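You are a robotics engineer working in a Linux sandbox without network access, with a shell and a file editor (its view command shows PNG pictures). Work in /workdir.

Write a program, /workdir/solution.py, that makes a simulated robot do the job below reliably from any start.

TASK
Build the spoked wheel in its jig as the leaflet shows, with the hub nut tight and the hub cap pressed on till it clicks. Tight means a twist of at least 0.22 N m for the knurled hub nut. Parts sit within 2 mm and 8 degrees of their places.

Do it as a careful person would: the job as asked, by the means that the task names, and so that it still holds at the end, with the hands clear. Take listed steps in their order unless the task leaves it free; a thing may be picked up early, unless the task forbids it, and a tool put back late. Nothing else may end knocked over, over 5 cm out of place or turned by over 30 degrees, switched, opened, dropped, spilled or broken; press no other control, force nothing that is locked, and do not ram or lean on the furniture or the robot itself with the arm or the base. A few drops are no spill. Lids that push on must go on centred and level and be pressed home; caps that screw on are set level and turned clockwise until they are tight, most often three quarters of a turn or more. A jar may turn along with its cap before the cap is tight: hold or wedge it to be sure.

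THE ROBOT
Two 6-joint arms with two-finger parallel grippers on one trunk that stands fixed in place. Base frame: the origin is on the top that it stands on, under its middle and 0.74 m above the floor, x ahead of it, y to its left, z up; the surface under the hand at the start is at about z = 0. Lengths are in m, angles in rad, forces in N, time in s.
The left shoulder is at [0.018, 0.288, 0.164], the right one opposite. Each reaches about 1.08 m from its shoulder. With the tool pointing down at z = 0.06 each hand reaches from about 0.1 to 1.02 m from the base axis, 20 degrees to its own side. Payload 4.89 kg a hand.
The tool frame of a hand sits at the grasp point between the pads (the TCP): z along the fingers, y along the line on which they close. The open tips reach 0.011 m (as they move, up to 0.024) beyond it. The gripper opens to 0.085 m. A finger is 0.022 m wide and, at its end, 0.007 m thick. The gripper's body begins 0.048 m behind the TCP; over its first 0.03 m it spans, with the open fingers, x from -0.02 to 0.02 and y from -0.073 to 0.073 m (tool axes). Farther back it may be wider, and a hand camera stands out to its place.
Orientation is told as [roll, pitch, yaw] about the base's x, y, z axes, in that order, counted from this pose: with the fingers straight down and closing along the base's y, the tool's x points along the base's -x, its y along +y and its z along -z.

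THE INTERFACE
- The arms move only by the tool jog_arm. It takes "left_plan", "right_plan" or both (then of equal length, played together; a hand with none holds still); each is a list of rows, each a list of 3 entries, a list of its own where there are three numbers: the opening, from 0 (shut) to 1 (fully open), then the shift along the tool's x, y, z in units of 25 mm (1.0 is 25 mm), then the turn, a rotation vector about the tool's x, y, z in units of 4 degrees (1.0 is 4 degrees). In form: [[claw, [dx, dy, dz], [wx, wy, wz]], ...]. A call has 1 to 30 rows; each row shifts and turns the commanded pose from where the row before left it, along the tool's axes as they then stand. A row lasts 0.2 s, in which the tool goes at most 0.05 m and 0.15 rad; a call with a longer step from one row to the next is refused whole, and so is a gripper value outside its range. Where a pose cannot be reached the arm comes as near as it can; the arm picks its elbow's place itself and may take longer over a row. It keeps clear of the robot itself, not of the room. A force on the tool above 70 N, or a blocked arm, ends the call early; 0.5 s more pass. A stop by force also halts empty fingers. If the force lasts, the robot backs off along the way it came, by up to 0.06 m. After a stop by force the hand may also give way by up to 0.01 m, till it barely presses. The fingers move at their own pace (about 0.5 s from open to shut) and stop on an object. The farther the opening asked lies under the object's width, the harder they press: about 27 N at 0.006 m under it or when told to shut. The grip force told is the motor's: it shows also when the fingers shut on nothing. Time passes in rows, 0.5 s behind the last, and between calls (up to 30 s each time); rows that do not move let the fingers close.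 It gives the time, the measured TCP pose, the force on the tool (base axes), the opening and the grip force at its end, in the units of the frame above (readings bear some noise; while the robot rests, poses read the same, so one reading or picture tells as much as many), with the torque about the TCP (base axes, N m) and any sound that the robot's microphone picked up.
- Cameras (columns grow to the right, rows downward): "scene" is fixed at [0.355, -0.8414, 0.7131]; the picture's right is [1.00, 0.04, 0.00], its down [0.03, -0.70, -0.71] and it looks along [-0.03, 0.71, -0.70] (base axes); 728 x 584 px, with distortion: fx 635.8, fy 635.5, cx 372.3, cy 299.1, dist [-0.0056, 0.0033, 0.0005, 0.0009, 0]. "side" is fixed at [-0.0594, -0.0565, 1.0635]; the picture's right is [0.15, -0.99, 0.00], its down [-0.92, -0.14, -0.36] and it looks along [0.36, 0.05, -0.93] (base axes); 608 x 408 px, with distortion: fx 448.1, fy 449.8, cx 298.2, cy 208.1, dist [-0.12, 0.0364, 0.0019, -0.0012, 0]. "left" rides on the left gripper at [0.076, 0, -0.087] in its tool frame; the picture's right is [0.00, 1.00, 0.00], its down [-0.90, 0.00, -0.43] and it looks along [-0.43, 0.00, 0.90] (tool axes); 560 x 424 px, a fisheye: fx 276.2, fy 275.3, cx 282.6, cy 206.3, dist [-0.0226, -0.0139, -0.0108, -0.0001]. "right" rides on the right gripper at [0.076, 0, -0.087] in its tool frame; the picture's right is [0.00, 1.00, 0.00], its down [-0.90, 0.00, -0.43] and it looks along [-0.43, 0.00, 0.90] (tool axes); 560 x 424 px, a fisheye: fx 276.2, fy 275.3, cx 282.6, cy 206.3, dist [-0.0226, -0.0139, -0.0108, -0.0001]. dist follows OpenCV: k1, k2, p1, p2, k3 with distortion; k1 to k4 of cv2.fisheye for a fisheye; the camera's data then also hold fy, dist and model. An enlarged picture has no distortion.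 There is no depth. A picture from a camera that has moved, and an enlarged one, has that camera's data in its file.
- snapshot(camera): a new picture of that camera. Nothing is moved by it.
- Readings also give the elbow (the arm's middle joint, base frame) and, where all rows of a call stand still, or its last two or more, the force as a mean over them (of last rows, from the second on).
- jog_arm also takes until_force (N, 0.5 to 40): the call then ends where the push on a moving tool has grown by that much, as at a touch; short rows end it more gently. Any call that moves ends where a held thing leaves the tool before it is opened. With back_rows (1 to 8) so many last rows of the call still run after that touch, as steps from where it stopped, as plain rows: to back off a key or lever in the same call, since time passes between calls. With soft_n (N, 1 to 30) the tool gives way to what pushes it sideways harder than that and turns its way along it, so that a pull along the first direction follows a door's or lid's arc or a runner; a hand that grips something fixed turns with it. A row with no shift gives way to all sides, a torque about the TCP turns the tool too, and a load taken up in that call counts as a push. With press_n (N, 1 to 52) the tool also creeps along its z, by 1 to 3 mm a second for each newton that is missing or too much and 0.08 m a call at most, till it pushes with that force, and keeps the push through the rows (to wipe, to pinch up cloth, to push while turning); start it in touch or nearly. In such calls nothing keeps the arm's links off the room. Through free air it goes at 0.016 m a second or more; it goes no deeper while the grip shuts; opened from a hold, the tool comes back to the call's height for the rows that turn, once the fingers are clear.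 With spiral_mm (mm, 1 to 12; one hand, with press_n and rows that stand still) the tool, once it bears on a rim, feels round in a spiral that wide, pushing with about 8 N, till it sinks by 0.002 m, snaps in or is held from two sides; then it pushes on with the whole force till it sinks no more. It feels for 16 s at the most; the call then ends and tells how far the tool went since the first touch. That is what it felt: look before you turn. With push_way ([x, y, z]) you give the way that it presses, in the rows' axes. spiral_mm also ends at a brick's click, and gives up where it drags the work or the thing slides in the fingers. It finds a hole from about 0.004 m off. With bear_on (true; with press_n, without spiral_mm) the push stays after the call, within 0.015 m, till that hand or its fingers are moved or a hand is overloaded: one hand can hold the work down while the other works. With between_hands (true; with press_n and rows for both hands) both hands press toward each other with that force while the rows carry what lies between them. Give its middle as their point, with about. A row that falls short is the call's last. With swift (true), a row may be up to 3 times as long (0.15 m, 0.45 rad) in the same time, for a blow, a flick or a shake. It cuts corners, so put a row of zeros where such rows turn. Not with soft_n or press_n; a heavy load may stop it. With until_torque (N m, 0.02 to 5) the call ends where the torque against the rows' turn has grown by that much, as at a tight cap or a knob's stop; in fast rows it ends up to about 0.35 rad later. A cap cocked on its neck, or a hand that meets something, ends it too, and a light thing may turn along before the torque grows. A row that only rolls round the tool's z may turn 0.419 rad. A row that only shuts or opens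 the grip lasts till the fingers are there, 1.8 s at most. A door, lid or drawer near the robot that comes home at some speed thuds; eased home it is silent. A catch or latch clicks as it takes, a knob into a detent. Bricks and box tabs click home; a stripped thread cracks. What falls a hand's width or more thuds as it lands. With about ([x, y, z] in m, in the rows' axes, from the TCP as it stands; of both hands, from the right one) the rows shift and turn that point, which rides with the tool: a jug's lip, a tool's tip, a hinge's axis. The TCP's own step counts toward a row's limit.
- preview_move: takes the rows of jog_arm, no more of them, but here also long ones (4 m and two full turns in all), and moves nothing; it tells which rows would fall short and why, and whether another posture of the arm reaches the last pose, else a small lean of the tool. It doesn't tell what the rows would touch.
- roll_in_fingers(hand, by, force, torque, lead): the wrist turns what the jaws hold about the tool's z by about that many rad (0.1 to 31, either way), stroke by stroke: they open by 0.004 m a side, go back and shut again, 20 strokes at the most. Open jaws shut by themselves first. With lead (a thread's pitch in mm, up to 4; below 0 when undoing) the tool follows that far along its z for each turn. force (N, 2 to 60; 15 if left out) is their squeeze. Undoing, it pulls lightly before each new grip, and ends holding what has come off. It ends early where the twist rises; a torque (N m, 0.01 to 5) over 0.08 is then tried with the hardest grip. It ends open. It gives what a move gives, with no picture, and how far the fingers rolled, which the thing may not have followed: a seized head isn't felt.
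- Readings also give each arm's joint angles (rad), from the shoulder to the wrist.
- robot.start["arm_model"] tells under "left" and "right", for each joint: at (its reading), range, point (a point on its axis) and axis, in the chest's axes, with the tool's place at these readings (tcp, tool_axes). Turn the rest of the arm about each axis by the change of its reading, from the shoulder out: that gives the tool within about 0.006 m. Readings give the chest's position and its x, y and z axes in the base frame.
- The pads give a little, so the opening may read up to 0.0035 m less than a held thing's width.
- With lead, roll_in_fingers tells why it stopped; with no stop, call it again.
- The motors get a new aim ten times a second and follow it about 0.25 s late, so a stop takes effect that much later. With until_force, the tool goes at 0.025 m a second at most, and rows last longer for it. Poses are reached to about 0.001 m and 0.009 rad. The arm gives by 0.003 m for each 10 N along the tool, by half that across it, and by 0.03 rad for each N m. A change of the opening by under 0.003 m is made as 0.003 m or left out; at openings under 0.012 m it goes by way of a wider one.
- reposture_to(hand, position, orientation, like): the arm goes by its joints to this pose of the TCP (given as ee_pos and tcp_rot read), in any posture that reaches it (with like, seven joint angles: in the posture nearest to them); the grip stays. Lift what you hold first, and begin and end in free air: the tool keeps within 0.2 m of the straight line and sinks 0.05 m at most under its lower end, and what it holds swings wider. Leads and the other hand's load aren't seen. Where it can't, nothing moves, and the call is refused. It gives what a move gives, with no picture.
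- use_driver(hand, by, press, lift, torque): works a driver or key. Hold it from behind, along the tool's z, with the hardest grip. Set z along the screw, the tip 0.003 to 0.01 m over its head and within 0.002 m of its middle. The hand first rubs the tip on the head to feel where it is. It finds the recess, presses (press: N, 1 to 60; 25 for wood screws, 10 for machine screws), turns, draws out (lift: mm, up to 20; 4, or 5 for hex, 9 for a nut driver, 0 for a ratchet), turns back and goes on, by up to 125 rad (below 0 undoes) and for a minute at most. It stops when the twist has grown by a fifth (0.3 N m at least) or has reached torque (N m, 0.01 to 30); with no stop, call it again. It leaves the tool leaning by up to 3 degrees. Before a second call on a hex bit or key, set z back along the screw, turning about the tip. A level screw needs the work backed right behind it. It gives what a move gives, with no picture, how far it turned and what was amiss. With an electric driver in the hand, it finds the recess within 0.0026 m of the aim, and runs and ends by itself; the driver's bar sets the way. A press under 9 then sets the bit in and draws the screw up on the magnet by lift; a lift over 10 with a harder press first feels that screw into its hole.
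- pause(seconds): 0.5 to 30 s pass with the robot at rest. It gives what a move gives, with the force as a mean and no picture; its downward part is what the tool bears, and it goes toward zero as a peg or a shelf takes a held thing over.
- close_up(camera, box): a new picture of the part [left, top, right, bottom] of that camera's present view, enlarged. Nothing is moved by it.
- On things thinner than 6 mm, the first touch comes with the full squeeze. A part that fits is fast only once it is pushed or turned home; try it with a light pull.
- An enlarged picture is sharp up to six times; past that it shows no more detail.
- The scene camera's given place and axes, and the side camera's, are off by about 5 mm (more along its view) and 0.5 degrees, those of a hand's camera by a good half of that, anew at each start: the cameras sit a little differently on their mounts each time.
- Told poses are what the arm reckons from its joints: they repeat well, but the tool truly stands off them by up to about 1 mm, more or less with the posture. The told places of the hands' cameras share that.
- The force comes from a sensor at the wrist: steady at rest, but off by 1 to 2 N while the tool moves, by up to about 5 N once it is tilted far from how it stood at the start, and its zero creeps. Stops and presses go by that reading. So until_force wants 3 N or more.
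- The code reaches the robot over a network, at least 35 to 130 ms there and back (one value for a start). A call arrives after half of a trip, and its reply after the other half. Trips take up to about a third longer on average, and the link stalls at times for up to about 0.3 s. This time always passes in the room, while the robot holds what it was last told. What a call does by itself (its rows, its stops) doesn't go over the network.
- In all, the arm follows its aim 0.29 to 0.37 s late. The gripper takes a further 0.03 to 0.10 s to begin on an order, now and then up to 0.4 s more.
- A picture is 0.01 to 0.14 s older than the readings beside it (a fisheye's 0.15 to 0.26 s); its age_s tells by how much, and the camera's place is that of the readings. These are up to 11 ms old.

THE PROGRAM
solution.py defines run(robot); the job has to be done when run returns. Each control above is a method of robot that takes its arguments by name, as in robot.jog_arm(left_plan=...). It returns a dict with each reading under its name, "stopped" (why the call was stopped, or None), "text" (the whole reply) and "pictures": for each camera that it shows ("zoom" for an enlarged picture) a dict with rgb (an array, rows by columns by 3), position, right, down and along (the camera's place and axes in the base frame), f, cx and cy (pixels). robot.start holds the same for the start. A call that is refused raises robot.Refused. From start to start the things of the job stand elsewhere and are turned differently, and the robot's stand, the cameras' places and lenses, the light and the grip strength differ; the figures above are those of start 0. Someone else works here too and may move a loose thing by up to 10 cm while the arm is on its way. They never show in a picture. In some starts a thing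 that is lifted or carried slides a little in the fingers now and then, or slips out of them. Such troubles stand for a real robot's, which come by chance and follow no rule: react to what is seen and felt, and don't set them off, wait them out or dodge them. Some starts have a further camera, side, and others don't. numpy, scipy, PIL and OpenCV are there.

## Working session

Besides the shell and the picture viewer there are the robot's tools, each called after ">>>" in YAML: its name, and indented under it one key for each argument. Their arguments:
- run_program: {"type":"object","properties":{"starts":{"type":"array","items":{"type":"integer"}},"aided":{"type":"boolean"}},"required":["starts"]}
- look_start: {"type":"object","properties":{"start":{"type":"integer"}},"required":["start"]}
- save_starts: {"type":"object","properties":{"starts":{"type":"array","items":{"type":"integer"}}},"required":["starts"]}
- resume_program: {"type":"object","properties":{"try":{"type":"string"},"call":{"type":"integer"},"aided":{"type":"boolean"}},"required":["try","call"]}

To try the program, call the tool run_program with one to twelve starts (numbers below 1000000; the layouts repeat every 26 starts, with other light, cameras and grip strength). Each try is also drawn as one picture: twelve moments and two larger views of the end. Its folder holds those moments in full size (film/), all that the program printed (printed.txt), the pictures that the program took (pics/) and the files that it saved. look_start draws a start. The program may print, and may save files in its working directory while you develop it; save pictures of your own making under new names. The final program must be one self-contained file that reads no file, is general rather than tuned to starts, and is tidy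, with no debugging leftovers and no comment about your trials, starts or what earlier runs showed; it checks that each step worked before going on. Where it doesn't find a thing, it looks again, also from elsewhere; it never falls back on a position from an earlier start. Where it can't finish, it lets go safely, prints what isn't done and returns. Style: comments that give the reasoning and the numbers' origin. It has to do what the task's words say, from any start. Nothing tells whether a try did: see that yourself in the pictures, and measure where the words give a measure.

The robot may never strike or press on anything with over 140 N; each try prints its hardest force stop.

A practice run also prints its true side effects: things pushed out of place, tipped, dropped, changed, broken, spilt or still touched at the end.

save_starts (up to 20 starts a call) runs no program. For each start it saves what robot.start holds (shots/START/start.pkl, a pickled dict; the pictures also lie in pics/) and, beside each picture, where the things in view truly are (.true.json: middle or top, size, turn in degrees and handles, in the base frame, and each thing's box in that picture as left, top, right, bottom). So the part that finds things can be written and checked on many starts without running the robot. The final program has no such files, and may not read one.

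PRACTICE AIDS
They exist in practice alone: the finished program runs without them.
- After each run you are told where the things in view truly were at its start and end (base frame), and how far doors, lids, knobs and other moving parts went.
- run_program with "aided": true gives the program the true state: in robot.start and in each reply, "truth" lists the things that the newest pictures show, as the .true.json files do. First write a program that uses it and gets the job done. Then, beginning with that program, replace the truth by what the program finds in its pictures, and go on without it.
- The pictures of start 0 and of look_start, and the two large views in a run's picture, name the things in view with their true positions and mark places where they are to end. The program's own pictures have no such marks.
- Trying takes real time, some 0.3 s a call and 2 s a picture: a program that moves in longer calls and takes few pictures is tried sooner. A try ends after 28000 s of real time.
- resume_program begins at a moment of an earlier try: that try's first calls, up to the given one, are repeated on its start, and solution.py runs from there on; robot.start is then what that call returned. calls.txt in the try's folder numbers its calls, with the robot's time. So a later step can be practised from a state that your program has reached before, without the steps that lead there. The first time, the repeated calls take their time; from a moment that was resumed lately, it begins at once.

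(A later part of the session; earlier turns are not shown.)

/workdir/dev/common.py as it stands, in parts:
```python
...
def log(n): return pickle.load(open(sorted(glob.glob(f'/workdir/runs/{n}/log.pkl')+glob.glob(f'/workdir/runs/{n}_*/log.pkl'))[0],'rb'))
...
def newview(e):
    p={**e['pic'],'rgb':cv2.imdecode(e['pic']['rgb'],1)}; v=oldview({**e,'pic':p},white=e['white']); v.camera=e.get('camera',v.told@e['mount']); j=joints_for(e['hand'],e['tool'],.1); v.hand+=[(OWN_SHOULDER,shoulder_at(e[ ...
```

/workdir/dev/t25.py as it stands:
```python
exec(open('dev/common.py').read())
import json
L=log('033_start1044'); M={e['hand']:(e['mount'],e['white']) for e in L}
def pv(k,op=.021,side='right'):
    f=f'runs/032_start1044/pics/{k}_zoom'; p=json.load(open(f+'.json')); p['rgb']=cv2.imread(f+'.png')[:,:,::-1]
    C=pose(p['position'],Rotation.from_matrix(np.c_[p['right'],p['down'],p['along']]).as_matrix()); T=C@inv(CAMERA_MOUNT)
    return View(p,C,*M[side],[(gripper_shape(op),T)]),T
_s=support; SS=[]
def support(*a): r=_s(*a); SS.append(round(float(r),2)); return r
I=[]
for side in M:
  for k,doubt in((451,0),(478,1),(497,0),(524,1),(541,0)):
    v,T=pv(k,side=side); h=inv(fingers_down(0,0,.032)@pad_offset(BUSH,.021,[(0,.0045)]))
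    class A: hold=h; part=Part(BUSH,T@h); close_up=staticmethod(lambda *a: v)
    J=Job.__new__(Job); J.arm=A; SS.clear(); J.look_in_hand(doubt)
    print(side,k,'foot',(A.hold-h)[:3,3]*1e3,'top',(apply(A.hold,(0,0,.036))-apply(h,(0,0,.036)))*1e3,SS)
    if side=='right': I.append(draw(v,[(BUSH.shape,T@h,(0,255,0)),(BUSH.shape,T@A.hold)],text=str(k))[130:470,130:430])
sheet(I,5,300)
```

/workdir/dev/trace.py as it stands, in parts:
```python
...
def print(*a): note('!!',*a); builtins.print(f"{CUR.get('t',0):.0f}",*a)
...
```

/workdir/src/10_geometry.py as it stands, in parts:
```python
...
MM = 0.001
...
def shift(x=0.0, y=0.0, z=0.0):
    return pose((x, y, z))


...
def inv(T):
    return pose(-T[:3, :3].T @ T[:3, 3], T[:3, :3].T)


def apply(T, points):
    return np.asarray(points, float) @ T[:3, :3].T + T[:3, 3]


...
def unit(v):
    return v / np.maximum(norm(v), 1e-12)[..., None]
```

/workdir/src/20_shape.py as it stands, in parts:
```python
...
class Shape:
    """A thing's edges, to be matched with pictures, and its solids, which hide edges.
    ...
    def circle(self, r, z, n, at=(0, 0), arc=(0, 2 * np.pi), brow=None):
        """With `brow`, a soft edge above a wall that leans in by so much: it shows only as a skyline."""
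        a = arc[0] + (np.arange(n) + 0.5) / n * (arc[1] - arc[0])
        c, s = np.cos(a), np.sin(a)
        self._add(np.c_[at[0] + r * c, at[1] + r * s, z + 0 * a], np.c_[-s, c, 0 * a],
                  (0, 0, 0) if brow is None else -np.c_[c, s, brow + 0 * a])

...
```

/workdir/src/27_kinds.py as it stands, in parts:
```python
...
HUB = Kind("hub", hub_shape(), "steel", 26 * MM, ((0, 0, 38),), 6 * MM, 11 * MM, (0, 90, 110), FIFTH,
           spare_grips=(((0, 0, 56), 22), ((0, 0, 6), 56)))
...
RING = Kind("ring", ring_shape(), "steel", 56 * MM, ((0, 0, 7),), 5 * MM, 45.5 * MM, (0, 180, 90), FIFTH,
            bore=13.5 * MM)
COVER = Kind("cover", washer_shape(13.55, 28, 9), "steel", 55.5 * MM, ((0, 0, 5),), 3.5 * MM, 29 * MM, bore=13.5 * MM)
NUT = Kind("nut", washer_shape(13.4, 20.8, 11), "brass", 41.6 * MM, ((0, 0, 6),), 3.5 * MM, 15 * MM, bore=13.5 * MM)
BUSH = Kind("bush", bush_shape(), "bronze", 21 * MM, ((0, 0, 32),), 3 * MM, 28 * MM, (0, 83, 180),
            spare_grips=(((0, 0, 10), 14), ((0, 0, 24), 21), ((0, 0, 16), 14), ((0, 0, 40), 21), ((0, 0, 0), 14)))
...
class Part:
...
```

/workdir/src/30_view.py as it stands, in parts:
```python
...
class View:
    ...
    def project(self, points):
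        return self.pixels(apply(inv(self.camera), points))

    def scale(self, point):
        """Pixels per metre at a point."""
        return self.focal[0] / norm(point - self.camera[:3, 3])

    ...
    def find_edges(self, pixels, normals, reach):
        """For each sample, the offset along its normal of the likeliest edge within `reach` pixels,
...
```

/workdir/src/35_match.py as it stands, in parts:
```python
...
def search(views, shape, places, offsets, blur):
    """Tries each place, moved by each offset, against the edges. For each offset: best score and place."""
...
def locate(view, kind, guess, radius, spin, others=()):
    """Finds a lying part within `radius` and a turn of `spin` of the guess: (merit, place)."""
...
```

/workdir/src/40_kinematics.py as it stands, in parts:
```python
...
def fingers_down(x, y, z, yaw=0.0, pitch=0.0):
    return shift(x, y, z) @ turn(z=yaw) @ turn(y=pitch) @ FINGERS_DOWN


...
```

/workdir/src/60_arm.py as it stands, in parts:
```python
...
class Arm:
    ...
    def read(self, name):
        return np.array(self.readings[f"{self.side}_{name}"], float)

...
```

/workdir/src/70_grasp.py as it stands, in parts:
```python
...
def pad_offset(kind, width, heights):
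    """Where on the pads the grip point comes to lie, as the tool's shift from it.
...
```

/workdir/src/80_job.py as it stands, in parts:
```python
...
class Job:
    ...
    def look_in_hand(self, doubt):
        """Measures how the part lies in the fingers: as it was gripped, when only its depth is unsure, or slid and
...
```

View /workdir/view/s.jpg

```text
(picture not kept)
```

```bash
cd /workdir && cat > dev/t26.py <<'EOF'
exec(open('dev/t25.py').read().split('_s=support')[0])
def foot(v,P):
    s=Shape(); eye=apply(inv(P),v.camera[:3,3]); a=np.arctan2(eye[1],eye[0]); s.circle(6.75,0,14,arc=(a-.8,a+.8)); pts=apply(P,s.edges[:,0]); px=v.project(pts); n=unit(px-v.project(apply(P,s.edges[:,0]*.9)))
    o,st=v.find_edges(px,n,1.5*MM*v.scale(pts[0])); return np.median(o[st>0])/v.scale(pts[0])*1e3
for r in sorted(glob.glob('runs/02[1-9]*/log.pkl')+glob.glob('runs/03*/log.pkl')):
    r=r.split('/')[1]; tr=open(f'runs/{r}/trace.txt').read().split('\n'); k=next((i for i,l in enumerate(tr) if 'in_hand bush' in l),None)
    if k is None: continue
    i=int(re.search(r'#(\d+)',tr[k])[1]); Lg=log(r); e=Lg[i]; P=e['fits'][0][1]; v=newview(e); n=0; sp=0
    for l in tr[k+2:]:
        n+='touch' in l; sp+='spiral' in l
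        if 'touch' in l: last=np.array(re.search(r'\[(.*?)\]',l)[1].split(),float)
        if 'seated' in l or '!!' in l or 'in_hand' in l: break
    H=Lg[i+1]['fits'][-1][1]; d=np.array(re.search(r'\[(.*?)\]',l)[1].split(),float)-H[:3,3]*1e3 if 'seated' in l else np.full(3,np.nan)
    print(r[:3],r[9:],e['hand'][0],'touches',n,'spirals',sp,'foot %.2f'%foot(v,P),'seat-aim(tool)',(d@e['tool'][:3,:3])[:2].round(1),'fit-nominal',((inv(e['tool'])@P-e['hold'])[:3,3]*1e3).round(1),'hub sup %.2f'%Lg[i+1]['fits'][-1][2])
for k in(451,497,541):
    v,T=pv(k,side='left'); h=inv(fingers_down(0,0,.032)@pad_offset(BUSH,.021,[(0,.0045)]))
    class A: hold=h; part=Part(BUSH,T@h); close_up=staticmethod(lambda *a: v)
    J=Job.__new__(Job); J.arm=A; J.look_in_hand(0); v2,_=pv(k+1,side='left'); O=[(NUT.shape,shift(.306,-.035,.0565)),(COVER.shape,shift(.306,-.035,.0475)),(RING.shape,shift(.306,-.035,.031))]
    s,H=locate(v2,HUB,shift(.306,-.035,.0145),2.5*MM,0,O); print(k,'foot %.2f'%foot(v,T@A.hold),H[:3,3]*1e3,s)
EOF
python3 dev/t26.py
```

```text
021 0 l touches 1 spirals 2 foot -0.15 seat-aim(tool) [-1.4  0.1] fit-nominal [-0.6  0.3 -0. ] hub sup 0.96
021 1 l touches 1 spirals 1 foot -0.36 seat-aim(tool) [-0.3  0.1] fit-nominal [ 0.  -0.  -0.1] hub sup 0.93
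021 10 r touches 1 spirals 0 foot -0.00 seat-aim(tool) [-0.2 -0. ] fit-nominal [-0.6  0.3 -0. ] hub sup 0.87
021 17 l touches 1 spirals 0 foot -0.27 seat-aim(tool) [0.  0.3] fit-nominal [-0.5  0.3  0. ] hub sup 0.86
021 24 l touches 1 spirals 0 foot 0.03 seat-aim(tool) [-0.7  0.2] fit-nominal [-0.5  0.4 -0. ] hub sup 0.92
021 4 l touches 1 spirals 1 foot -0.02 seat-aim(tool) [-1.  -0.3] fit-nominal [-0.7  0.3 -0. ] hub sup 0.87
021 8 l touches 1 spirals 0 foot -0.16 seat-aim(tool) [0.  0.8] fit-nominal [-0.4  0.5 -0. ] hub sup 0.84
024 11 l touches 1 spirals 1 foot -0.16 seat-aim(tool) [0.8 0.1] fit-nominal [ 0.1  0.3 -0.9] hub sup 0.69
024 13 l touches 1 spirals 1 foot -0.29 seat-aim(tool) [0.7 0.5] fit-nominal [ 0.2  0.5 -0.9] hub sup 0.88
024 5 l touches 1 spirals 0 foot -0.03 seat-aim(tool) [ 8.4 -0.1] fit-nominal [-0.2 -0.  -0.4] hub sup 0.99
025 12 l touches 1 spirals 2 foot -0.16 seat-aim(tool) [nan nan] fit-nominal [-0.1  0.3 -0.9] hub sup 0.86
025 14 l touches 1 spirals 1 foot -0.33 seat-aim(tool) [-0.4  0. ] fit-nominal [ 0.2  0.3 -0.1] hub sup 0.96
025 21 r touches 1 spirals 0 foot -0.15 seat-aim(tool) [-0.3 -0.3] fit-nominal [ 0.   0.4 -0.3] hub sup 0.93
025 23 l touches 1 spirals 1 foot -0.35 seat-aim(tool) [0.5 0.4] fit-nominal [ 0.3  0.4 -1.1] hub sup 0.84
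025 3 r touches 1 spirals 2 foot -0.15 seat-aim(tool) [-0.6  0.1] fit-nominal [ 0.   0.2 -0.3] hub sup 0.94
025 7 r touches 1 spirals 2 foot -0.19 seat-aim(tool) [nan nan] fit-nominal [ 0.1  0.  -0.8] hub sup 0.95
025 9 l touches 1 spirals 0 foot -0.18 seat-aim(tool) [0.1 0.1] fit-nominal [ 0.   0.2 -0.3] hub sup 0.91
026 25 l touches 5 spirals 0 foot -0.32 seat-aim(tool) [-8.6  0.8] fit-nominal [-0.  -0.1 -1. ] hub sup 0.94
028 19 r touches 7 spirals 0 foot -0.31 seat-aim(tool) [-0.2 -0.6] fit-nominal [ 0.3  0.2 -1. ] hub sup 0.88
028 48 l touches 1 spirals 0 foot -0.27 seat-aim(tool) [-0.3  0.5] fit-nominal [ 0.1  0.7 -0.7] hub sup 0.94
029 1 l touches 5 spirals 0 foot -0.51 seat-aim(tool) [0.4 0.5] fit-nominal [-0.1  0.2 -0.7] hub sup 0.91
029 15 l touches 4 spirals 0 foot -0.26 seat-aim(tool) [-0.   0.5] fit-nominal [ 0.1  0.4 -0.7] hub sup 0.95
029 16 r touches 3 spirals 0 foot -0.08 seat-aim(tool) [-0.5  0.3] fit-nominal [ 0.   0.6 -0.3] hub sup 0.94
029 3 r touches 1 spirals 0 foot -0.44 seat-aim(tool) [ 0.1 -0.4] fit-nominal [ 0.1  0.1 -0.8] hub sup 0.90
030 16 r touches 1 spirals 0 foot -0.29 seat-aim(tool) [-8.8 -0.5] fit-nominal [ 0.1  0.4 -0.9] hub sup 0.91
031 16 r touches 9 spirals 2 foot -0.42 seat-aim(tool) [-8.9 -0.2] fit-nominal [-0.1  0.4 -1.1] hub sup 0.86
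031 3 r touches 9 spirals 2 foot -0.36 seat-aim(tool) [-0.5 -0.3] fit-nominal [ 0.1  0.2 -0.8] hub sup 0.98
451 foot -0.31 [306.294 -34.142  14.5  ] 0.8689655172413793
497 foot -0.36 [306.732 -34.865  14.5  ] 0.9236641221374046
541 foot -0.01 [305.866 -34.932  14.5  ] 0.9375
```

```bash
cd /workdir && ls && ls src dev dev/old && wc -l src/* && cat build.sh && ls runs 2>/dev/null | tail -5
```

```text
build.sh
dev
pics
runs
shots
solution.py
src
start0
view
dev:
arm0.py
col.py
common.py
drops.py
ed.py
inhand.pkl
layouts.py
lsshots.py
m2.py
m3.py
m4.py
m_jig.py
m_parts.py
m_rack.py
measure.py
mosaic.py
nuttest.py
old
p1.py
p2.py
p3.py
p4.py
p5.py
p6.py
pics.py
score.py
sheet.py
show.py
sv.py
t1.py
t10.py
t11.py
t12.py
t13.py
t14.py
t15.py
t16.py
t17.py
t18.py
t19.py
t2.py
t20.py
t21.py
t22.py
t23.py
t24.py
t25.py
t26.py
t3.py
t4.py
t5.py
t6.py
t7.py
t8.py
t9.py
tr.sh
trace.py
tri.py
undo.py
x0.py
x1.py

dev/old:
10_geometry.py
20_shape.py
30_view.py
40_kinematics.py
solution_032.py
src_021
src_025
src_028
src_032
src_e13

src:
10_geometry.py
20_shape.py
25_models.py
27_kinds.py
30_view.py
35_match.py
40_kinematics.py
50_bench.py
60_arm.py
70_grasp.py
80_job.py
    88 src/10_geometry.py
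   110 src/20_shape.py
   150 src/25_models.py
    87 src/27_kinds.py
   152 src/30_view.py
   136 src/35_match.py
   150 src/40_kinematics.py
   357 src/50_bench.py
   150 src/60_arm.py
   184 src/70_grasp.py
   695 src/80_job.py
  2259 total
#!/bin/bash
cd /workdir; cat src/[1-9]*.py > solution.py; for f in "$@"; do cat dev/$f.py >> solution.py; done; python3 -c "import ast;ast.parse(open('solution.py').read())"; python3 -m pyflakes solution.py 2>/dev/null | head; wc -l solution.py
032_start1057
032_start1062
032_start1063
032_start1064
033_start1044
```

```bash
cd /workdir && cat src/80_job.py
```

```text
# --------------------------------------------------------------------------
# The job
# --------------------------------------------------------------------------

@dataclass(eq=False)
class Step:
    name: str
    kind: Kind
    guide: Kind     # the part that centres it; None for the jig's pin
    height: float   # of its foot when it is set on, in mm, from the parts' sizes
    spin: float = 0.0     # from a low pin of the rim

    @property
    def place(self):
        """Where its part sits, in the rim's axes, with no play."""
        return turn(z=self.spin) @ shift(PIN_CIRCLE * (self.kind is SPOKE), 0, self.height * MM)


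NUT_SET_ON = 61.3       # mm; there its thread meets the hub's, 5 mm over the cover
NUT_TOP = 67.5 * MM     # when it is down on the cover
NUT_PITCH, NUT_TURN = 1.5, 20       # mm a turn, and so the rad that it takes for those 5 mm
NUT_TWIST = 0.35        # N m; 0.22 is asked for, the rest allows for the wrist sensor's error

# In the leaflet's order.
STEPS = [Step("hub", HUB, None, 14.5),
         *(Step(f"lower spoke {k + 1}", SPOKE, HUB, 26.5, k * FIFTH) for k in range(5)),
         Step("ring", RING, HUB, 31.0, FIFTH / 2),
         *(Step(f"upper spoke {k + 1}", SPOKE, RING, 43.2, (k + 0.5) * FIFTH) for k in range(5)),
         Step("cover", COVER, HUB, 47.5), Step("nut", NUT, HUB, NUT_SET_ON),
         Step("bush", BUSH, HUB, 48.5), Step("cap", CAP, BUSH, 70.5)]

# From these places of the right hand its camera sees all of the mat.
STATIONS = ((0.5, -0.33), (0.33, -0.4), (0.13, -0.15), (0.19, 0.2), (0.46, 0.2))


class Job:
    def __init__(self, robot):
        readings = dict(robot.start)
        self.robot, self.arms = robot, {side: Arm(robot, side, readings) for side in OTHER}
        self.arm = self.arms["right"]       # the arm at work; the other one is parked
        self.bench = None
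        self.done = {}                      # the part that went in at each step
        self.grasp = None                   # the last one made
        self.searches = []                  # those still to be made for what is missing
        self.offsets = cycle([(0, 0), (0.04, 0.03), (0.05, -0.02)])     # each survey looks from other places

    @property
    def to_do(self):
        return [step for step in STEPS if step not in self.done]

    # ---- getting about

    def room(self, arm, tools):
        load = apply(arm.hold, arm.part.kind.shape.corners[::3]) if arm.part else np.zeros((0, 3))
        return self.bench.room(arm.side, tools, max(arm.claw, arm.read("opening")), arm.part, load)

    def route(self, arm, target, then=()):
        """The lowest way up, across and down to a pose that keeps 15 mm off everything, and from whose end
        the arm can go on through the poses `then`. None if there is none."""
        refusals = 0
        for height, detour in product((CRUISE, 0.22, 0.3, 0.38), ((), [(0.3, 0.0)], [arm.ready[:2, 3] * 1.2])):
            stations = [raised(arm.tool, height), *(fingers_down(*p, height) for p in detour), raised(target, height)]
            legs = [swept(arm.side, a, b) for a, b in zip(stations, stations[1:])]
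            if None in legs:
                continue
            poses = sum(legs, [])
            poses = straight(arm.tool, stations[0]) * int(arm.tool[2, 3] < height - 2 * MM) + poses
            poses += straight(stations[-1], target) * int(target[2, 3] < height)
            room = self.room(arm, [arm.tool, *poses])
            if room.min() > min(15 * MM, room[0] - 2 * MM, room[-1] - 2 * MM):
                if arm.can_follow([*poses, *then]):
                    return poses
                refusals += 1
                if refusals == 2:       # two ways can't both be at fault, so the pose itself is
                    break
        return None

    def go(self, *targets, arm=None):
        """Goes to the first of the poses that there is a way to, and returns it."""
        arm = arm or self.arm
        arm.unpark()
        for target in targets:
            poses = self.route(arm, target)
            if poses:
                arm.move([*poses, target])
                if norm((arm.tool - target)[:3, 3]) > 3 * MM:
                    arm.settle(target)
                return target
        raise NoWay(f"the {arm.side} hand has no way to where it is needed")

    def easiest(self, arm, tools, margin=0.0):
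        """Those of the poses that have room, the one with the least roll of the wrist first."""
        free = [(tool, joints_for(arm.side, tool)) for tool, room in zip(tools, self.room(arm, tools)) if room > margin]
        rolls = [(tool, abs(joints[5] - arm.joints[5]) + abs(joints[5]) ** 2 / 4) for tool, joints in free
                 if joints is not None]
        return [tool for tool, _ in sorted(rolls, key=lambda pair: pair[1])]

    def use(self, side):
        other = self.arms[OTHER[side]]
        if not other.parked:
            self.go(other.ready, arm=other)
            other.park()
        self.arm = self.arms[side]
        self.arm.unpark()
        if not self.arm.calibrated:
            self.calibrate()

    # ---- looking

    def over_wheel(self, tool, height=CRUISE):
        """The pose, turned like `tool`, from which the camera sees the hub past the fingers and what they hold."""
        return raised(pose(self.bench.rim[:3, 3] + 0.04 * UP, tool[:3, :3]) @ shift(-0.035, 0, 0.04 - height), height)

    def calibrate(self):
        """Finds how the camera truly sits on its hand: seen from opposite sides, the rim has to be in one place."""
        arm, bench, views, rims = self.arm, self.bench, [], []
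        facing = (joints_for(arm.side, fingers_down(*bench.rim[:2, 3], CRUISE))[0]) * MIRROR[arm.side][1, 1]
        around = np.concatenate([grid(15 * MM, 1.5 * MM) + z * MM * UP for z in range(-8, 9, 2)])
        for spin, height in ((-1.57, 0.27), (-1.57, 0.11), (1.57, 0.11), (1.57, 0.27)):
            self.go(self.over_wheel(fingers_down(0, 0, 0, facing + spin), height))
            views.append(arm.close_up(bench.rim[:3, 3] + 0.04 * UP, 0.13))
            rim = best_match(views[-1:], RIM, [bench.rim], around, 1.5 * MM)
            rim = fit(views[-1:], RIM, rim, np.array([3, 3, 3, 5, 5, 0]) * MM, 2 * MM)
            if not rims:
                rim = best_match(views, RIM_PINS, [rim @ turn(z=a) for a in np.linspace(-FIFTH / 2, FIFTH / 2, 73)],
                                 grid(0, 1), 1.5 * MM)
                bench.rim = shift(*rim[:2, 3]) @ turn(z=yaw_of(rim))
            rims.append(rim[:3, 3])
        # First the camera's shift alone, from where each picture puts the rim; then everything, from the edges.
        terms = np.concatenate([np.c_[np.eye(3)[:, :2], -view.camera[:3, :3]] for view in views])
        x, y, *offset = np.linalg.lstsq(terms, np.concatenate(rims), rcond=None)[0]
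        for view in views:
            view.camera = view.camera @ shift(*offset)
        rim = fit(views, RIM, pose((x, y, 0), bench.rim[:3, :3]), level(3 * MM, 0.02),
                  mount_spread=np.array([3, 3, 3, 6, 6, 6]) * MM)
        if support(views, RIM, rim) < 0.45:
            raise Trouble("the jig with the rim is not where it seemed to be")
        arm.mount_error, arm.calibrated = inv(views[0].told) @ views[0].camera, True
        bench.rim = bench.pin = rim
        bench.board = pose(rim[:3, 3], bench.board[:3, :3])

    def survey(self):
        """Pictures of the whole bench from above the leaflet's top, and a search in them for the jig and the parts."""
        arm, views, offset = self.arms["right"], [], next(self.offsets)
        if arm.calibrated:
            self.use(arm.side)
        if self.bench:
            arm.claw = WIDE_OPEN
            self.go(arm.ready)
        for station in STATIONS:
            arm.by_joints(joints_for(arm.side, fingers_down(*np.add(station, offset), 0.35), slack=0.02))
            views.append(arm.snapshot())
        if not arm.calibrated:
            self.bench = Bench(views)
            self.calibrate()
        for view in views:
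            view.camera = view.told @ arm.mount_error
        self.bench.find_missing(views, self.bench.rim[:3, 3], 0.65)
        if not self.bench.lost:
            self.bench.map_clutter()

    def three_views(self, point, radius):
        """Wide pictures and close-ups of a point from three directions, some 0.4 rad apart and as steep as may be."""
        arm, bench = self.arm, self.bench
        arm.claw, wide, close = WIDE_OPEN, [], []
        tools = [shift(*point) @ turn(*lean) @ fingers_down(0, 0, 0, k * np.pi / 2) @ shift(-0.04, 0, -0.25)
                 for lean in grid(0.7, 0.2) for k in range(4)]
        tools = self.easiest(arm, tools, 15 * MM)

        def worth(tool):
            eye = (tool @ CAMERA_MOUNT)[:3, 3]
            hidden = np.any([shape.hides(apply(inv(place), point + grid(0.1, 0.05)), apply(inv(place), eye))
                             for shape, place in bench.tall_things()], axis=0).mean()
            spread = min([0.4, *(norm(unit(eye - point) - unit(view.camera[:3, 3] - point)) for view in wide)])
            roll = abs(joints_for(arm.side, tool)[5] - arm.joints[5])
            return spread - 0.4 * norm(unit(eye - point)[:2]) - 0.5 * hidden - 0.03 * roll

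        for _ in range(3):
            self.go(*sorted(tools, key=worth, reverse=True)[:12])
            wide.append(arm.snapshot())
            close.append(arm.close_up(point, radius))
        return wide, close

    def look_round(self, point):
        """Searches the surroundings of a point, and looks again, much enlarged, at what leaves doubt."""
        bench, point = self.bench, np.r_[point[:2], 0.02]
        wide, close = self.three_views(point, 0.16)
        bench.measure_racks(close)
        for lead in bench.find_strays(close, point, 0.14, sure=0.8):
            bench.lost.append(lead)
            _, closer = self.three_views(lead.middle, lead.kind.shape.radius + 0.04)
            bench.find_strays(closer, lead.middle, 0.04, sure=0.5)
        bench.find_missing(wide, point, 0.35)

    def plan_search(self, point):
        """A missing part is sought where it was last seen, then from high above, then place by place."""
        points = self.bench.rim[:3, 3] + grid(0.61, 0.2)
        points = points[(read_map(self.bench.to_tall, points) > 0) & (points[:, 0] > 0)]
        self.searches = [partial(self.look_round, p) for p in (point, *sorted(points, key=lambda p: norm(p - point)))]
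        self.searches.insert(1, self.survey)

    def take_stock(self):
        """Goes on searching till every part is accounted for."""
        if not self.arms["right"].calibrated:
            self.survey()
        if self.bench.incomplete and not self.searches:
            self.plan_search(self.bench.rim[:3, 3])
        while self.bench.incomplete and self.searches:
            with suppress(NoWay):
                self.searches.pop(0)()

    def lose(self, part):
        """Forgets a part's place. After a mere guess that proved wrong, the search goes on where it left off."""
        self.bench.parts.remove(part)
        self.bench.lost.append(part)
        if not (part.guessed and self.searches):
            self.plan_search(part.middle)

    def look_at(self, part):
        """Measures a loose part from close by, and makes sure that it is what it seemed from afar."""
        bench, kind = self.bench, part.kind
        view, others = self.arm.close_up(part.middle, kind.shape.radius + 20 * MM), bench.things(part)
        spin = 0.25 if kind is SPOKE else FIFTH / 2
        score, place = best(locate(view, kind, part.place, radius * MM, spin, others) for radius in (5, 15))
        seen = Part(kind, place)
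        if not part.rests_on(*FLOORS, RACK_TOP):
            seen.place = fit([view], kind.shape, place, np.array([2, 2, 1.5, 60, 60, 60]) * MM, 2 * MM, others)
            score = merit(view, kind, seen.place, others)
        elif score < 0.72:      # it may lie another way up, or be a look-alike
            found = [(score + 0.08, seen)]
            for other in (kind, *{HUB: [RING], RING: [COVER]}.get(kind, [])):
                for tilt in np.radians(other.tilts if other is kind else [0]):
                    guess = shift(*part.middle[:2], part.foot) @ other.resting(tilt)
                    score, place = locate(view, other, guess, 18 * MM, np.pi, others)
                    found.append((score, Part(other, place)))
            score, seen = best(found)
        if seen.kind is not kind and score > 0.5:
            bench.parts = [other for other in bench.parts if other.kind is not seen.kind] + [seen]
        if seen.kind is not kind or score <= 0.5 or bench.clashes(seen, part):
            bench.ruled_out.append((kind, part.middle))
            raise Lost(part, "is not where it was seen")
        part.place, part.guessed = seen.place, False

    def look_in_hand(self, doubt):
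        """Measures how the part lies in the fingers: as it was gripped, when only its depth is unsure, or slid and
        swung. Free to do that, a fit always gains a little, so it has to gain much unless there is doubt already."""
        arm, kind = self.arm, self.arm.part.kind
        views = [arm.close_up(arm.part.middle, kind.shape.radius + 14 * MM)]
        tool = views[0].hand[0][1]
        held, tips = tool @ arm.hold, apply(tool, (0, 0, tip_reach(kind.width) - kind.depth))
        place = best_match(views, kind.shape, [held], np.linspace(-3, 3, 7)[:, None] * MM * tool[:3, 2], 0.7 * MM)
        place = fit(views, kind.shape, place, np.array([1.2, 0.7, 1.6, 4, 6, 50]) * MM, 1.5 * MM, axes=tool)
        swung = [turned_about(tips, *tool[:3, 1] * a) @ held for a in np.linspace(-0.42, 0.42, 15)]
        slid = best_match(views, kind.shape, swung, grid(14 * MM, MM) @ tool[:3, [0, 2, 1]].T, 0.8 * MM)
        slid = fit(views, kind.shape, slid, np.array([2, 0.7, 2, 20, 150, 50]) * MM, 1.5 * MM, axes=tool)
        if support(views, kind.shape, slid) > support(views, kind.shape, place) + (0.08 if doubt else 0.18):
            place = slid
        arm.hold, arm.part.place = inv(tool) @ place, place

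    def measure_rim(self, view):
        """The rim lies loose between the jig's stops, so it may have turned a little."""
        turned = [self.bench.rim @ turn(z=a) for a in np.linspace(-0.1, 0.1, 21)]
        rim = best_match([view], RIM_PINS, turned, grid(0, 1), MM)
        self.bench.rim = fit([view], RIM, rim, level(2 * MM, 0.03), 2 * MM, self.bench.things())

    def look_at_wheel(self, step):
        """Measures the rim and the step's guide with the hand turned as it will be, so the arm's errors cancel."""
        arm, bench = self.arm, self.bench
        if step.kind.period:
            self.measure_rim(arm.close_up(bench.rim[:3, 3] + 0.04 * UP, 0.12))
        if step.guide is None:
            views = [arm.close_up(apply(bench.pin, PIN.middle), 0.03)]
            bench.pin = fit(views, PIN, bench.rim, level(MM, 0), 2 * MM, bench.things())
        else:
            guide = self.guide(step)
            view, spin = arm.close_up(guide.middle, 0.045), 0.15 * (step.kind is SPOKE)
< truncated lines 277-410 >
... k in range(12)]
        held = [Part(part.kind, tool @ arm.hold) for tool in turned]
        turned = [shift(*-it.middle[:2], 15 * MM - it.foot) @ tool for it, tool in zip(held, turned)]
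        spots = MAP[::5, ::5][(bench.bare & (MAP[..., 0] > 0.1) & (np.abs(MAP[..., 1]) < 0.46))[::5, ::5]]
        spots = spots[[joints_for(arm.side, fingers_down(x, y, 0.03), -0.04) is not None for x, y, _ in spots]]
        cramped = 0.06 - bench.gaps(np.c_[spots, np.full(len(spots), part.kind.shape.radius)], part)
        for spot in spots[np.argsort(norm(spots - part.middle) + norm(spots - bench.rim[:3, 3]) + 25 * cramped)][:100]:
            for tool in self.easiest(arm, [shift(*spot) @ tool for tool in turned], 12 * MM)[:4]:
                down = shift(z=-15 * MM) @ tool
                part.place = Part(part.kind, down @ arm.hold).laid_on(0)
                costs = (grasp.cost for grasps in islice(grasps_of(bench, part, arm), 2) for grasp in grasps)
                if (self.room(arm, [down @ shift(z=-STAND_OFF)])[0] > 12 * MM
                        and any(cost < max(self.grasp.cost - 1, DETOUR) for cost in costs)):
                    yield self.route(arm, tool, [down])

    def set_down(self):
        """Sets the held part on the mat or, failing that, back where it was taken."""
        arm, part = self.arm, self.arm.part
        poses = next(filter(None, islice(self.ways_to_mat(), 20)), None)
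        if poses:
            arm.move(poses)
            arm.touch(shift(z=-30 * MM) @ poses[-1], force=4)
            part.place = part.laid_on(0)
        else:
            if not close_by(arm.tool, lifted(self.grasp.tool)):
                self.go(lifted(self.grasp.tool))
            arm.move(straight(arm.tool, shift(z=0.04) @ self.grasp.tool))
            arm.touch(self.grasp.tool, force=4)
            self.bench.tried.append(self.grasp.tool)
        arm.let_go()
        arm.move(straight(arm.tool, arm.tool @ shift(z=-STAND_OFF)))

    def fetch(self, step):
        """Ends with a part for the step held so that it can go straight to its seat."""
        parts = self.bench.loose(step.kind)
        if not parts:
            raise Trouble(f"no {step.kind.name} is to be seen")
        # A spoke that has strayed from its rack is in the way of others, so it goes first, from the top down.
        if strays := [part for part in parts if not part.rests_on(RACK_TOP)]:
            part = max(strays, key=lambda p: p.middle[2])
        else:
            part = min(parts, key=lambda p: next(self.choose(p, step), [99])[0])
        for _ in range(5):
            self.take(part, step)
            if self.grasp.set_down is None:
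                return part
            self.set_down()
        raise Trouble(f"the {part.kind.name} can't be brought upright")

    def feel_for_seat(self, target, kind):
        """Lowers the held part toward its seat, and tells whether it got there."""
        arm, below = self.arm, shift(z=-3 * MM) @ target
        # From 3 mm a part sinks in by itself, but the nut meets a shoulder of the hub there.
        home = target[2, 3] + (1.8 if kind is NUT else 3) * MM
        arm.touch(below)
        # Dragged over an edge, the round parts rock and creep in the fingers, so they first try spot by spot.
        for offset in sorted(grid(1.2 * MM, 0.8 * MM), key=norm)[1:]:
            if arm.tool[2, 3] > home and not kind.period:
                arm.move([shift(z=3 * MM) @ arm.tool, shift(*offset) @ raised(target, arm.tool[2, 3] + 3 * MM)])
                arm.touch(shift(*offset) @ below, force=4)
        for _ in range(2):
            if arm.tool[2, 3] > home:
                arm.follow([arm.tool] * 5, press_n=10, spiral_mm=3, push_way=(-arm.tool[2, :3]).tolist())
        return arm.tool[2, 3] < home

    def set_in(self, step):
        """Brings the held part into its seat, and ends with it bearing there, still held."""
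        arm, kind = self.arm, step.kind
        for attempt in range(3):
            self.go(*self.easiest(arm, [self.over_wheel(seat @ inv(arm.hold)) for seat in self.seats(step)]))
            self.look_in_hand(doubt=attempt > 0)
            self.look_at_wheel(step)
            target = min((seat @ inv(arm.hold) for seat in self.seats(step)),
                         key=lambda tool: norm(rotvec(inv(arm.tool) @ tool)))
            tips = hand_balls(kind.width)[:6]
            tips[:, :3] = apply(shift(z=2 * MM) @ target, tips[:, :3])
            if self.bench.gaps(tips, arm.part, clutter=False).min() < 0:
                raise Trouble(f"the {kind.name} has slid too far in the fingers")
            above = shift(z=kind.entry + 5 * MM) @ target
            arm.move(through(arm.tool, raised(above, CRUISE - 0.02), above))
            arm.settle(above)
            if self.feel_for_seat(target, kind):
                return
            arm.settle(raised(arm.tool, CRUISE))
        raise Trouble(f"the {kind.name} won't go into its seat")

    def check_seat(self, part, step):
        """Looks whether the part, let go, lies as it should. Its seat has under 1 mm of play."""
        arm, kind = self.arm, part.kind
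        arm.move(straight(arm.tool, raised(arm.tool, CRUISE)))
        arm.claw = max(arm.claw, 0.05)
        self.go(self.over_wheel(arm.tool))
        part.place = seat = min(self.seats(step), key=lambda s: norm(rotvec(inv(part.place) @ s)))
        view = arm.close_up(part.middle, kind.shape.radius + 10 * MM)
        _, part.place = locate(view, kind, seat, 4 * MM, 0.15, self.bench.things(part))
        if support([view], kind.shape, part.place, self.bench.things(part)) < 0.4:
            raise Lost(part, "is not in its seat")
        if apart(kind.shape, part.place, seat) > 2 * MM:
            self.look_at_wheel(step)        # setting the part in may have shifted the wheel in its jig
            if min(apart(kind.shape, part.place, seat) for seat in self.seats(step)) > 2.6 * MM:
                raise Trouble(f"the {kind.name} lies askew in its seat")

    def check_spokes(self):
        """Makes sure which spokes are in their seats; where one view leaves doubt, it looks from three sides."""
        for step in self.unseated_spokes():
            self.lose(self.done.pop(step))
        if self.bench.missing(SPOKE):
            self.take_stock()
        for step, part in product(self.to_do, self.bench.loose(SPOKE)):
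            if step.kind is SPOKE and apart(SPOKE.shape, part.place, self.bench.rim @ step.place) < 3 * MM:
                self.done[step], part.built = part, True

    def in_the_way(self):
        """The part, if any, that has to come out of the wheel before the next step.

        That is what fell into it, then what is built over an empty seat or round a part that no hand can get at.
        """
        bench, step = self.bench, self.to_do[0]
        strays = sorted((part for part in bench.parts if not part.built and bench.in_wheel(part)),
                        key=lambda part: -part.middle[2])
        covered = any(other.height > step.height for other in self.done if step.kind is SPOKE)
        for part in strays:
            if next(self.choose(part), None):
                own = part.kind is step.kind and part.kind in (HUB, SPOKE) and len(strays) == 1
                return None if own and not covered else part
        if (strays or covered) and len(self.done) > 1:
            layer = [other for other in self.done if other.height == max(self.done, key=STEPS.index).height]
            for other in sorted(layer, key=lambda s: sum(norm(self.done[s].middle - part.middle) for part in strays)):
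                if next(self.choose(self.done[other]), None):
                    if other.kind is NUT:
                        with self.rim_held():
                            self.run_nut_up(self.done[other])
                    self.done[other].built = False
                    return self.done.pop(other)
        return None

    def steady_rim(self, helper):
        """Makes the helper press on the rim, which lies loose in the jig, with its shut fingertips."""
        bench = self.bench
        sweep = Shape()         # the room that the other hand needs while it turns the nut
        sweep.tube(0, 80, 95, 400)
        sweep.tube(0, 115, 145, 215)
        helper.claw, tools = 0.0, []
        for bearing, lean in product(np.radians(np.arange(30, 151, 15)), (0.7, 0.8)):
            # Leaning outward with the camera underneath, the fingertips' outer edge is their lowest.
            outward = -bearing * MIRROR[helper.side][1, 1]
            point = apply(shift(*bench.rim[:3, 3]) @ turn(z=outward), (RIM_RADIUS + MM, 0, RIM_TOP + 12 * MM))
            tools.append(fingers_down(*point, outward + np.pi, -lean) @ shift(-10 * MM, 0, -tip_reach(0)))
        rooms = bench.room(helper.side, tools, 0.0, more=[(sweep, bench.rim)])
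        sideways = [abs(tool[1, 2]) for tool in tools]
        order = np.argsort(-np.minimum(rooms, 6 * MM) - np.multiply(sideways, MM))
        above = self.go(*[tools[k] for k in order if rooms[k] > 0], arm=helper)
        helper.settle(above)
        helper.touch(shift(z=-20 * MM) @ above)
        helper.follow([helper.tool] * 6, press_n=15, bear_on=True, push_way=(-above[2, :3]).tolist())
        return above

    @contextmanager
    def rim_held(self):
        """Meanwhile the other hand holds the rim down, lest the wheel turn along with the nut."""
        arm, helper = self.arm, self.arms[OTHER[self.arm.side]]
        self.use(helper.side)
        above = self.steady_rim(helper)
        self.arm, arm.claw = arm, NUT.width + 12 * MM
        try:
            away = np.pi / 2 * MIRROR[arm.side][1, 1]       # the camera points away from the helper
            self.go(*(fingers_down(*self.bench.rim[:2, 3], CRUISE, away + a) for a in (0, 0.4, -0.4)))
            yield
        finally:
            arm.move(straight(arm.tool, raised(arm.tool, CRUISE)))
            helper.move(straight(helper.tool, shift(z=0.02) @ above))
            self.go(arm.ready)
            self.use(arm.side)

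    def reach_round_nut(self, nut):
        arm, grip = self.arm, apply(nut.place, np.array(NUT.grips[0]) * MM)
        target = fingers_down(*grip, yaw_of(arm.tool @ FINGERS_DOWN)) @ pad_offset(NUT, NUT.width, [(0, 1)])
        arm.settle(shift(z=15 * MM) @ target)
        arm.touch(target)
        return target

    def run_nut_up(self, nut):
        """Turns the nut off its thread, and leaves it lying on the hub."""
        self.reach_round_nut(nut)
        for _ in range(3):
            self.arm.roll(by=-NUT_TURN / 2, lead=-NUT_PITCH, torque=3 * NUT_TWIST)
            if self.arm.read("opening") < NUT.width + 2 * MM:       # the fingers end shut on what has come off
                break
        self.arm.grip(NUT.width + 12 * MM)
        nut.place = shift(z=NUT_SET_ON * MM - nut.foot) @ nut.place

    def run_nut_down(self, nut):
        """Turns the nut till it is tight, and feels whether it has come down on the cover."""
        arm, target, rolled, tight = self.arm, self.reach_round_nut(nut), 0.0, False
        while rolled < 1.5 * NUT_TURN and not tight and "nothing" not in str(arm.readings["stopped"]):
            rolled += max(arm.roll(by=12, lead=NUT_PITCH, torque=NUT_TWIST), 3)
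            tight = arm.twist(NUT_TWIST) > 0.75 * NUT_TWIST
        arm.claw = NUT.width + 12 * MM
        arm.settle(shift(z=12 * MM) @ target)
        arm.grip(29 * MM)       # just clear of the hub's shaft, over the nut's top
        arm.touch(target, force=4)
        if not tight or arm.tool[2, 3] - tip_reach(29 * MM) > NUT_TOP + 2.2 * MM:
            arm.grip(NUT.width + 12 * MM)
            self.run_nut_up(nut)
            raise Trouble("the nut did not come down tight, and was undone again")
        nut.place = shift(z=NUT_TOP - 11 * MM - nut.foot) @ nut.place

    def press_cap(self, cap):
        """Presses on the cap's crown with the shut fingertips till it clicks."""
        arm = self.arm
        crown = apply(cap.place, (0, 0, 22.5 * MM))
        on_crown = fingers_down(*crown, yaw_of(arm.tool @ FINGERS_DOWN)) @ shift(z=-tip_reach(0))
        arm.grip(0)
        arm.move(straight(arm.tool, raised(on_crown, CRUISE)))
        arm.settle(shift(z=10 * MM) @ on_crown)
        arm.touch(shift(z=-4 * MM) @ on_crown, force=4)
        if abs(arm.tool[2, 3] - on_crown[2, 3]) < 2.5 * MM:     # else it is cocked or gone, and not to be forced
            for force in (20, 35, 52):      # push fits take 5 to 45 N
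                arm.follow([arm.tool] * 8, press_n=force)
                if arm.clicked:
                    break
        arm.settle(raised(arm.tool, CRUISE + 0.01))
        if not arm.clicked:
            raise Trouble("the cap did not click")

    def do_step(self, step):
        part = self.fetch(step)
        self.arm.clicked = False
        self.set_in(step)
        self.arm.let_go()
        self.check_seat(part, step)
        if step.kind is NUT:
            with self.rim_held():
                self.run_nut_down(part)
        if step.kind is CAP:
            self.press_cap(part)
        self.done[step], part.built = part, True

    def do(self):
        for arm in self.arms.values():
            arm.move(through(arm.tool, raised(arm.tool, arm.ready[2, 3]), arm.ready))
            if arm is not self.arm:
                arm.park()
        setbacks = rounds = 0
        while self.to_do and setbacks < 10 and rounds < 6 * len(STEPS):
            rounds += 1
            try:
                if self.arm.part:
                    self.set_down()
                if setbacks or rounds == 1:
                    self.take_stock()
                if self.bench.loose(NUT) and (setbacks or self.to_do[0].kind is not SPOKE):
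                    self.check_spokes()
                if part := self.in_the_way():
                    self.take(part, None)
                    continue
                self.do_step(self.to_do[0])
            except (Trouble, self.robot.Refused) as trouble:
                print(f"{self.to_do[0].name}: {trouble}")
                setbacks += 1
                if isinstance(trouble, Lost):
                    self.lose(trouble.part)
            else:
                self.bench.tried, self.searches, setbacks = [], [], 0

    def withdraw(self):
        """Sets down what is still held, and takes the hand up and away from the work."""
        with suppress(Trouble, self.robot.Refused):
            if self.arm.part:
                self.set_down()
        with suppress(Trouble, self.robot.Refused):
            if self.bench:
                self.go(self.arm.ready, raised(self.arm.tool, 0.25))


def run(robot):
    job = Job(robot)
    try:
        job.do()
    except (Trouble, robot.Refused) as trouble:
        print(trouble)
    job.withdraw()
    if job.to_do:
        print("Not done:", ", ".join(step.name for step in job.to_do))
    else:
        print("The wheel is built, the nut is tight and the cap has clicked.")
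```

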